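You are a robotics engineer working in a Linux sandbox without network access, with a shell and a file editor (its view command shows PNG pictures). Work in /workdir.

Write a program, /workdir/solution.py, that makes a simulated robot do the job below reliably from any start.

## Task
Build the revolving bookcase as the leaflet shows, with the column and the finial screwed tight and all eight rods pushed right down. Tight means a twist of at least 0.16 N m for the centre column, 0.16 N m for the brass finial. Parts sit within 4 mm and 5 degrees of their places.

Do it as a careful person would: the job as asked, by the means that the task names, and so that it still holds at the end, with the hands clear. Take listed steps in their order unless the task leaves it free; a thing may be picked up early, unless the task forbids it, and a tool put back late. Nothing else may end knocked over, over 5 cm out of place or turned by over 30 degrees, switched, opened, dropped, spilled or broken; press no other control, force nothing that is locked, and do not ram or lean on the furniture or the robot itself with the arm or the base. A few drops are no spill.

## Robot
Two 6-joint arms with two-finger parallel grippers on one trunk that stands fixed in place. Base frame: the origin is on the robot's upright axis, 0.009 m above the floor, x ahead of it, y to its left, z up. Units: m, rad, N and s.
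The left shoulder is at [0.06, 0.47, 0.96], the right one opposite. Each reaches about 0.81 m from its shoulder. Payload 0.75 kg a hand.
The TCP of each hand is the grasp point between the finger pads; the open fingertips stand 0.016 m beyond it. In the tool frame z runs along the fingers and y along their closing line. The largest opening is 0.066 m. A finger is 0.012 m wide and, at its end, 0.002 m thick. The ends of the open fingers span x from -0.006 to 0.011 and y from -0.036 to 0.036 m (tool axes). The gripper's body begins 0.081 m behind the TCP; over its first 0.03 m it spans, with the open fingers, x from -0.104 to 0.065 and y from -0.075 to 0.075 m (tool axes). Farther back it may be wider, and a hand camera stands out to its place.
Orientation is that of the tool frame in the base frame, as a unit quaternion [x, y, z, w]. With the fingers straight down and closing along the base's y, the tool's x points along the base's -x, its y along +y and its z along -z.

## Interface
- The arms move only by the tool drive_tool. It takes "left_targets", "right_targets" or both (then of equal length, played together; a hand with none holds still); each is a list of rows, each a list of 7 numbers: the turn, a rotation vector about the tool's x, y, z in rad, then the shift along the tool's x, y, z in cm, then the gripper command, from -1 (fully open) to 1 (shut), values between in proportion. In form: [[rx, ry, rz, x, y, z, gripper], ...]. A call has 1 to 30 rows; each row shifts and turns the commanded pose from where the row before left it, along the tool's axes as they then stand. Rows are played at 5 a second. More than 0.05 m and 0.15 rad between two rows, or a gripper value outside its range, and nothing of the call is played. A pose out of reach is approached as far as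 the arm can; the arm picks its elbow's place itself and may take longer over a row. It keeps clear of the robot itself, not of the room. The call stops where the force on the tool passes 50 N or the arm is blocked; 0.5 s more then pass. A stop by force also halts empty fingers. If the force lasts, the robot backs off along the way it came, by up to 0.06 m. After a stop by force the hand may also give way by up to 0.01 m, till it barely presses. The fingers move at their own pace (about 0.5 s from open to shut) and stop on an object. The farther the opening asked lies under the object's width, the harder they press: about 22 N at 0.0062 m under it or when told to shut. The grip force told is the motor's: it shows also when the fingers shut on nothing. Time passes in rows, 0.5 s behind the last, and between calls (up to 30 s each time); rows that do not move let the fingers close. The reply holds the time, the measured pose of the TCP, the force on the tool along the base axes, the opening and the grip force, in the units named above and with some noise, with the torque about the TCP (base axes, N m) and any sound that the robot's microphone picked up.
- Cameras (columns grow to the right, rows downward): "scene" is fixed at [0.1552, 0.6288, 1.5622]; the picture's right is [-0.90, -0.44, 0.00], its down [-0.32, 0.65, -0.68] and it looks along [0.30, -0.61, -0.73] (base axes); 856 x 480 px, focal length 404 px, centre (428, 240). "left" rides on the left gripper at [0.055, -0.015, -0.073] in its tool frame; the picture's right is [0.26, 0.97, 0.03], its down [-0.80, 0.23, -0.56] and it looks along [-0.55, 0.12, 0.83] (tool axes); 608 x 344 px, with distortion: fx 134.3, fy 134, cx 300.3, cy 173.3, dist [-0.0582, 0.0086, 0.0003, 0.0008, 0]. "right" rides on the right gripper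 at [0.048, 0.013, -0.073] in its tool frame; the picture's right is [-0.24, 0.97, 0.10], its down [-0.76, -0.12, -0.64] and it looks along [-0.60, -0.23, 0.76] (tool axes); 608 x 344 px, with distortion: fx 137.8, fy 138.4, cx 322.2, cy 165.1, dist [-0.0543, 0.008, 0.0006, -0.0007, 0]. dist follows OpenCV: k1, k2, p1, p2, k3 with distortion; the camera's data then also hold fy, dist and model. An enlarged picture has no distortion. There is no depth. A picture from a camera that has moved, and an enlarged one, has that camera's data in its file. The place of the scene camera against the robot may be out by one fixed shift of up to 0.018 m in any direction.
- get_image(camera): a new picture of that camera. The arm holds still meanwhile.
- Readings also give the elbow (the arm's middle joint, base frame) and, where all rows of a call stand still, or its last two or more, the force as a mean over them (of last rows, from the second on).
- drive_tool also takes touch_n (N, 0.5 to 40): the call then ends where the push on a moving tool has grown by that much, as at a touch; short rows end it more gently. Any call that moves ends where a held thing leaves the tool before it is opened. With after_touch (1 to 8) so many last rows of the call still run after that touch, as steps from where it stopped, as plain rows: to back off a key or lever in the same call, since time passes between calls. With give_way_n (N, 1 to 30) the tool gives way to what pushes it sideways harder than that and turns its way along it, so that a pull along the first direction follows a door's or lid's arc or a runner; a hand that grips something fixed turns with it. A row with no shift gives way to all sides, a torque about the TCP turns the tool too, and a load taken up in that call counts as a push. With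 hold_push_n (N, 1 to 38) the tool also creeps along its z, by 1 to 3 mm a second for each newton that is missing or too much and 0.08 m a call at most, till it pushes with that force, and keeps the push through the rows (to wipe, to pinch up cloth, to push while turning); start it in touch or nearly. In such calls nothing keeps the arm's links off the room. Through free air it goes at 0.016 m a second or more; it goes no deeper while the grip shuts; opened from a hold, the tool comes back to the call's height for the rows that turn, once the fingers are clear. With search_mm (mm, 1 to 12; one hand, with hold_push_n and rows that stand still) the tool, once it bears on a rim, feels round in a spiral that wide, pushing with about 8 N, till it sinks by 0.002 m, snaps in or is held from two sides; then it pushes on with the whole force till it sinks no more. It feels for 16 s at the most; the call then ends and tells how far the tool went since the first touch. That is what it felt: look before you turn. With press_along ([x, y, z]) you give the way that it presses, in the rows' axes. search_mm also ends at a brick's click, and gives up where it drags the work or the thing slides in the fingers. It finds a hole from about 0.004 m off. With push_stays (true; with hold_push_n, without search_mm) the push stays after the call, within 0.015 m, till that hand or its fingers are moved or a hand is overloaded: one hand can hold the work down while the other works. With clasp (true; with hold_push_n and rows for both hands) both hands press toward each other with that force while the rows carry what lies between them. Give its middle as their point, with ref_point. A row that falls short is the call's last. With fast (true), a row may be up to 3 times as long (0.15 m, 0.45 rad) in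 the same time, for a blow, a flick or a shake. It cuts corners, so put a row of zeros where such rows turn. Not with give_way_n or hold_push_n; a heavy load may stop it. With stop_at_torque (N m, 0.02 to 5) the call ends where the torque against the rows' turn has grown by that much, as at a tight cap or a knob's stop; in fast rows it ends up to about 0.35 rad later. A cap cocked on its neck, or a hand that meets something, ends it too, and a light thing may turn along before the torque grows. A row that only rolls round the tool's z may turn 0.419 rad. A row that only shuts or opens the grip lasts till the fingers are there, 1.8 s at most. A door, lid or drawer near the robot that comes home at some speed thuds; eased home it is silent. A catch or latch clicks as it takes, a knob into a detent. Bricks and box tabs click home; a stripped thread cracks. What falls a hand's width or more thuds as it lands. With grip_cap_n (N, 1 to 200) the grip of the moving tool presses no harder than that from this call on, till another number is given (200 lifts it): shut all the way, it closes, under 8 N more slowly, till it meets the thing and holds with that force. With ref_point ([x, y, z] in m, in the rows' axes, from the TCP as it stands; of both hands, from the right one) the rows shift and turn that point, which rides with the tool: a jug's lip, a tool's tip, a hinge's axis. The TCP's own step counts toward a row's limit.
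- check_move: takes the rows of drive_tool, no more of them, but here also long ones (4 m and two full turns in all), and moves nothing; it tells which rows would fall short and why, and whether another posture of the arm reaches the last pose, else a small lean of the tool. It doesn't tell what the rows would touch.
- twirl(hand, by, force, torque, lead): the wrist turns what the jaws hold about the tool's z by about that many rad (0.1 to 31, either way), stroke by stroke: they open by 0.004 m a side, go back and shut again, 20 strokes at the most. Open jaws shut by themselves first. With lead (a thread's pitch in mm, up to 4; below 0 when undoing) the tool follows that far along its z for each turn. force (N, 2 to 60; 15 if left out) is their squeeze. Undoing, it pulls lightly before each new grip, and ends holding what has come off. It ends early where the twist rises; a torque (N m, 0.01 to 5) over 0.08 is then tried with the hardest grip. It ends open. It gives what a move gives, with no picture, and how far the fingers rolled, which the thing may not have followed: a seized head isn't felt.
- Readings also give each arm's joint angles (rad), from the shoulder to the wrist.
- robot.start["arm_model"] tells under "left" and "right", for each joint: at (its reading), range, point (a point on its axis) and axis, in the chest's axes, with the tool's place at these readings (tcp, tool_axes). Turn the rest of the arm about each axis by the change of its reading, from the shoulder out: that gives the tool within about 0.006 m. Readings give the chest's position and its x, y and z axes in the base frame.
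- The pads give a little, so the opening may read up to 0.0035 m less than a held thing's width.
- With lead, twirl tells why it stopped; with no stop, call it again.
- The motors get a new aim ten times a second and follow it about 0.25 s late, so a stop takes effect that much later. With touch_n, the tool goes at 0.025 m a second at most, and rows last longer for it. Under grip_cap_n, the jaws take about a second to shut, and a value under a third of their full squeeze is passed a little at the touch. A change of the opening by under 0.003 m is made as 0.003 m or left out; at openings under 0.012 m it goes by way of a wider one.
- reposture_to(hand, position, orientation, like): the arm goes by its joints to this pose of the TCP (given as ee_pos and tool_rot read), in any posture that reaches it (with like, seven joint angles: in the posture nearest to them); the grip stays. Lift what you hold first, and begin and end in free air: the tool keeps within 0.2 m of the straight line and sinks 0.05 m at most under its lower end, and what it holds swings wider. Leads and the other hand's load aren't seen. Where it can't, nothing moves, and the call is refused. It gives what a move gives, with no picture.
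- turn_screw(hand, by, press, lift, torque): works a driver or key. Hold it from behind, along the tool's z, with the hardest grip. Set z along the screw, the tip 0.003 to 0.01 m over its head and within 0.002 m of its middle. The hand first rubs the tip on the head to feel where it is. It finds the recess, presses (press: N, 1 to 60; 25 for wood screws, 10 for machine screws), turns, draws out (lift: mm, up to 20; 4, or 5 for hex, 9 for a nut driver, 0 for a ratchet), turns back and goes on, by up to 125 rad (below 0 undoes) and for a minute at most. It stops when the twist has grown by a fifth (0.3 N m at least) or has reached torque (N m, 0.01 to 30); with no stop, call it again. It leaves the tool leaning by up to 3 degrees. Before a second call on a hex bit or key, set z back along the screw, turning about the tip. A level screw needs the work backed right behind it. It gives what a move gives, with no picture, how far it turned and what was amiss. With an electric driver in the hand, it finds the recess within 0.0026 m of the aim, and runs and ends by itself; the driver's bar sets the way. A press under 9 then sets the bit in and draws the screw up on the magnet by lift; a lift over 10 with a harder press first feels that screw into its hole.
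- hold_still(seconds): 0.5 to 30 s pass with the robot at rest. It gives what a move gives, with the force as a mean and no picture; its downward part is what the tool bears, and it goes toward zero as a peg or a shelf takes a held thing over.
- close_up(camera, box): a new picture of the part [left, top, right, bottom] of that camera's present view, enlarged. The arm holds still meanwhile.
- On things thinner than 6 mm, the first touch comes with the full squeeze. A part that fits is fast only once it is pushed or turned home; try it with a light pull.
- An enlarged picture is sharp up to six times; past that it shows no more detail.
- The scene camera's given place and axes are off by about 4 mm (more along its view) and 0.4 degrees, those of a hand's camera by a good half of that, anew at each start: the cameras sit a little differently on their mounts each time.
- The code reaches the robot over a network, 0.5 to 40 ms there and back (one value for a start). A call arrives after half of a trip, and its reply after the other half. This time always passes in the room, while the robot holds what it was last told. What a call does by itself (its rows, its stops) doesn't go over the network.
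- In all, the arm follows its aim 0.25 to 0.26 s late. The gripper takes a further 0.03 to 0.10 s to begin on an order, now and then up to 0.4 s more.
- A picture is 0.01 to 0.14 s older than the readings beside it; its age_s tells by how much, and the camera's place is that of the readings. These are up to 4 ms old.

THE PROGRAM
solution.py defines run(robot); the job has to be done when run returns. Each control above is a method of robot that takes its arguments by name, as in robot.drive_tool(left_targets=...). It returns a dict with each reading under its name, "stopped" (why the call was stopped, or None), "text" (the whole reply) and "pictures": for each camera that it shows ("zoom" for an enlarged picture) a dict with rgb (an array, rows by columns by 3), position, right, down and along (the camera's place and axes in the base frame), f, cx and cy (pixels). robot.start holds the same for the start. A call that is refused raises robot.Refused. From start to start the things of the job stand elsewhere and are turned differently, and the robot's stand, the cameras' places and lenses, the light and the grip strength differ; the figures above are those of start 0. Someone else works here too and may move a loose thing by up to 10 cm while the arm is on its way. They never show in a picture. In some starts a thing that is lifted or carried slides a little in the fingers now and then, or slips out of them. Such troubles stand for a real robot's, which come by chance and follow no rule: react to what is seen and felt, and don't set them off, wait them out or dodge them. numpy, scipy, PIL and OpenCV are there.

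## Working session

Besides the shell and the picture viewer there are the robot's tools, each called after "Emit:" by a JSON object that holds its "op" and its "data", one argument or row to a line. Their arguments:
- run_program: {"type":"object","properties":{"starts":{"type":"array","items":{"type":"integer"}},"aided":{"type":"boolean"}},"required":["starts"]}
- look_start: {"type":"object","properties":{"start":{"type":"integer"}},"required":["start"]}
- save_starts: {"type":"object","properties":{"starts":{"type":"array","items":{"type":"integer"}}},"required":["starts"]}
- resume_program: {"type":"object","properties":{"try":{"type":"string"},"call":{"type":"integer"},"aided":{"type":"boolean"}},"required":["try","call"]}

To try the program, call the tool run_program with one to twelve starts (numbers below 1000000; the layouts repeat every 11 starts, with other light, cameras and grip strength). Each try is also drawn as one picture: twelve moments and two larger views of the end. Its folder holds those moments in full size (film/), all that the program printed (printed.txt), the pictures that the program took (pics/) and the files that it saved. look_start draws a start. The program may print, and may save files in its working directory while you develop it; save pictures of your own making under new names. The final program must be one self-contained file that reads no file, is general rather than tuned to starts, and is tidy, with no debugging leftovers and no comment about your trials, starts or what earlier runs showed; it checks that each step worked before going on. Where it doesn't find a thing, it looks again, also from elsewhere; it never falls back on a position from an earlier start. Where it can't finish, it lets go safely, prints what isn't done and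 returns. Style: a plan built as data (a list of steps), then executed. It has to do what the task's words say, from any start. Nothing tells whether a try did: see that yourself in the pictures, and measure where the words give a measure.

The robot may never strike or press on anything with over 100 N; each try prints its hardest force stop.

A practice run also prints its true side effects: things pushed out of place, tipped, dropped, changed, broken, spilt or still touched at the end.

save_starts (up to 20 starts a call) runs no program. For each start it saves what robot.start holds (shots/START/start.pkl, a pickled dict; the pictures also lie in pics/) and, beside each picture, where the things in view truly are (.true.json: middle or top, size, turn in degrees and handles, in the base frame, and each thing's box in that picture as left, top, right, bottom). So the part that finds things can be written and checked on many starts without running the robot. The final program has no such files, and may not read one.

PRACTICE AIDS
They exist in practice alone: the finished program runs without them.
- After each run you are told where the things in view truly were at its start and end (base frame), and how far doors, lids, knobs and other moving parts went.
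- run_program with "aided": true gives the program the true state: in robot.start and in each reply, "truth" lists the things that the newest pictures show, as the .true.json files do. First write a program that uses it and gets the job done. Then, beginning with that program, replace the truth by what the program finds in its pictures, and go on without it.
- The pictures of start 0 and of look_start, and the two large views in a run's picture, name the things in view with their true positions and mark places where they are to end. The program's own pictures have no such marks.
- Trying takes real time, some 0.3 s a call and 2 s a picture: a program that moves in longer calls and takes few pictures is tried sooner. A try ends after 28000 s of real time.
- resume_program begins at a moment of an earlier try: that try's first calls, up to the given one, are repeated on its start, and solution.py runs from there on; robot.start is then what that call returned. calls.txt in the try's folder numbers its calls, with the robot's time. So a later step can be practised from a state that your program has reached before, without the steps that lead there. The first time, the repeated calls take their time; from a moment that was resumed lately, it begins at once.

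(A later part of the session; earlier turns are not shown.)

View /workdir/v/a.png

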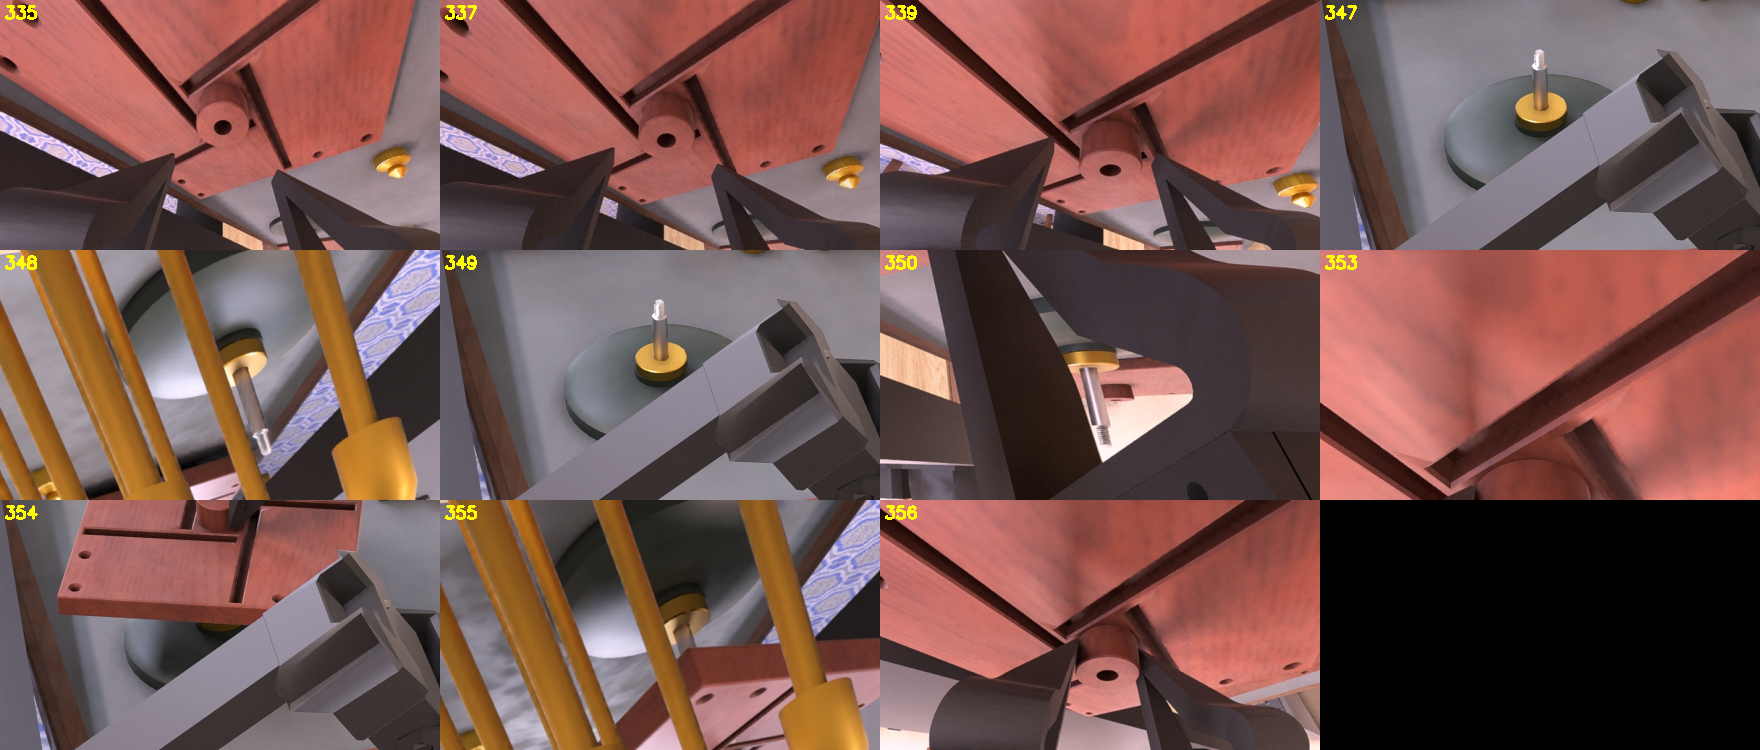

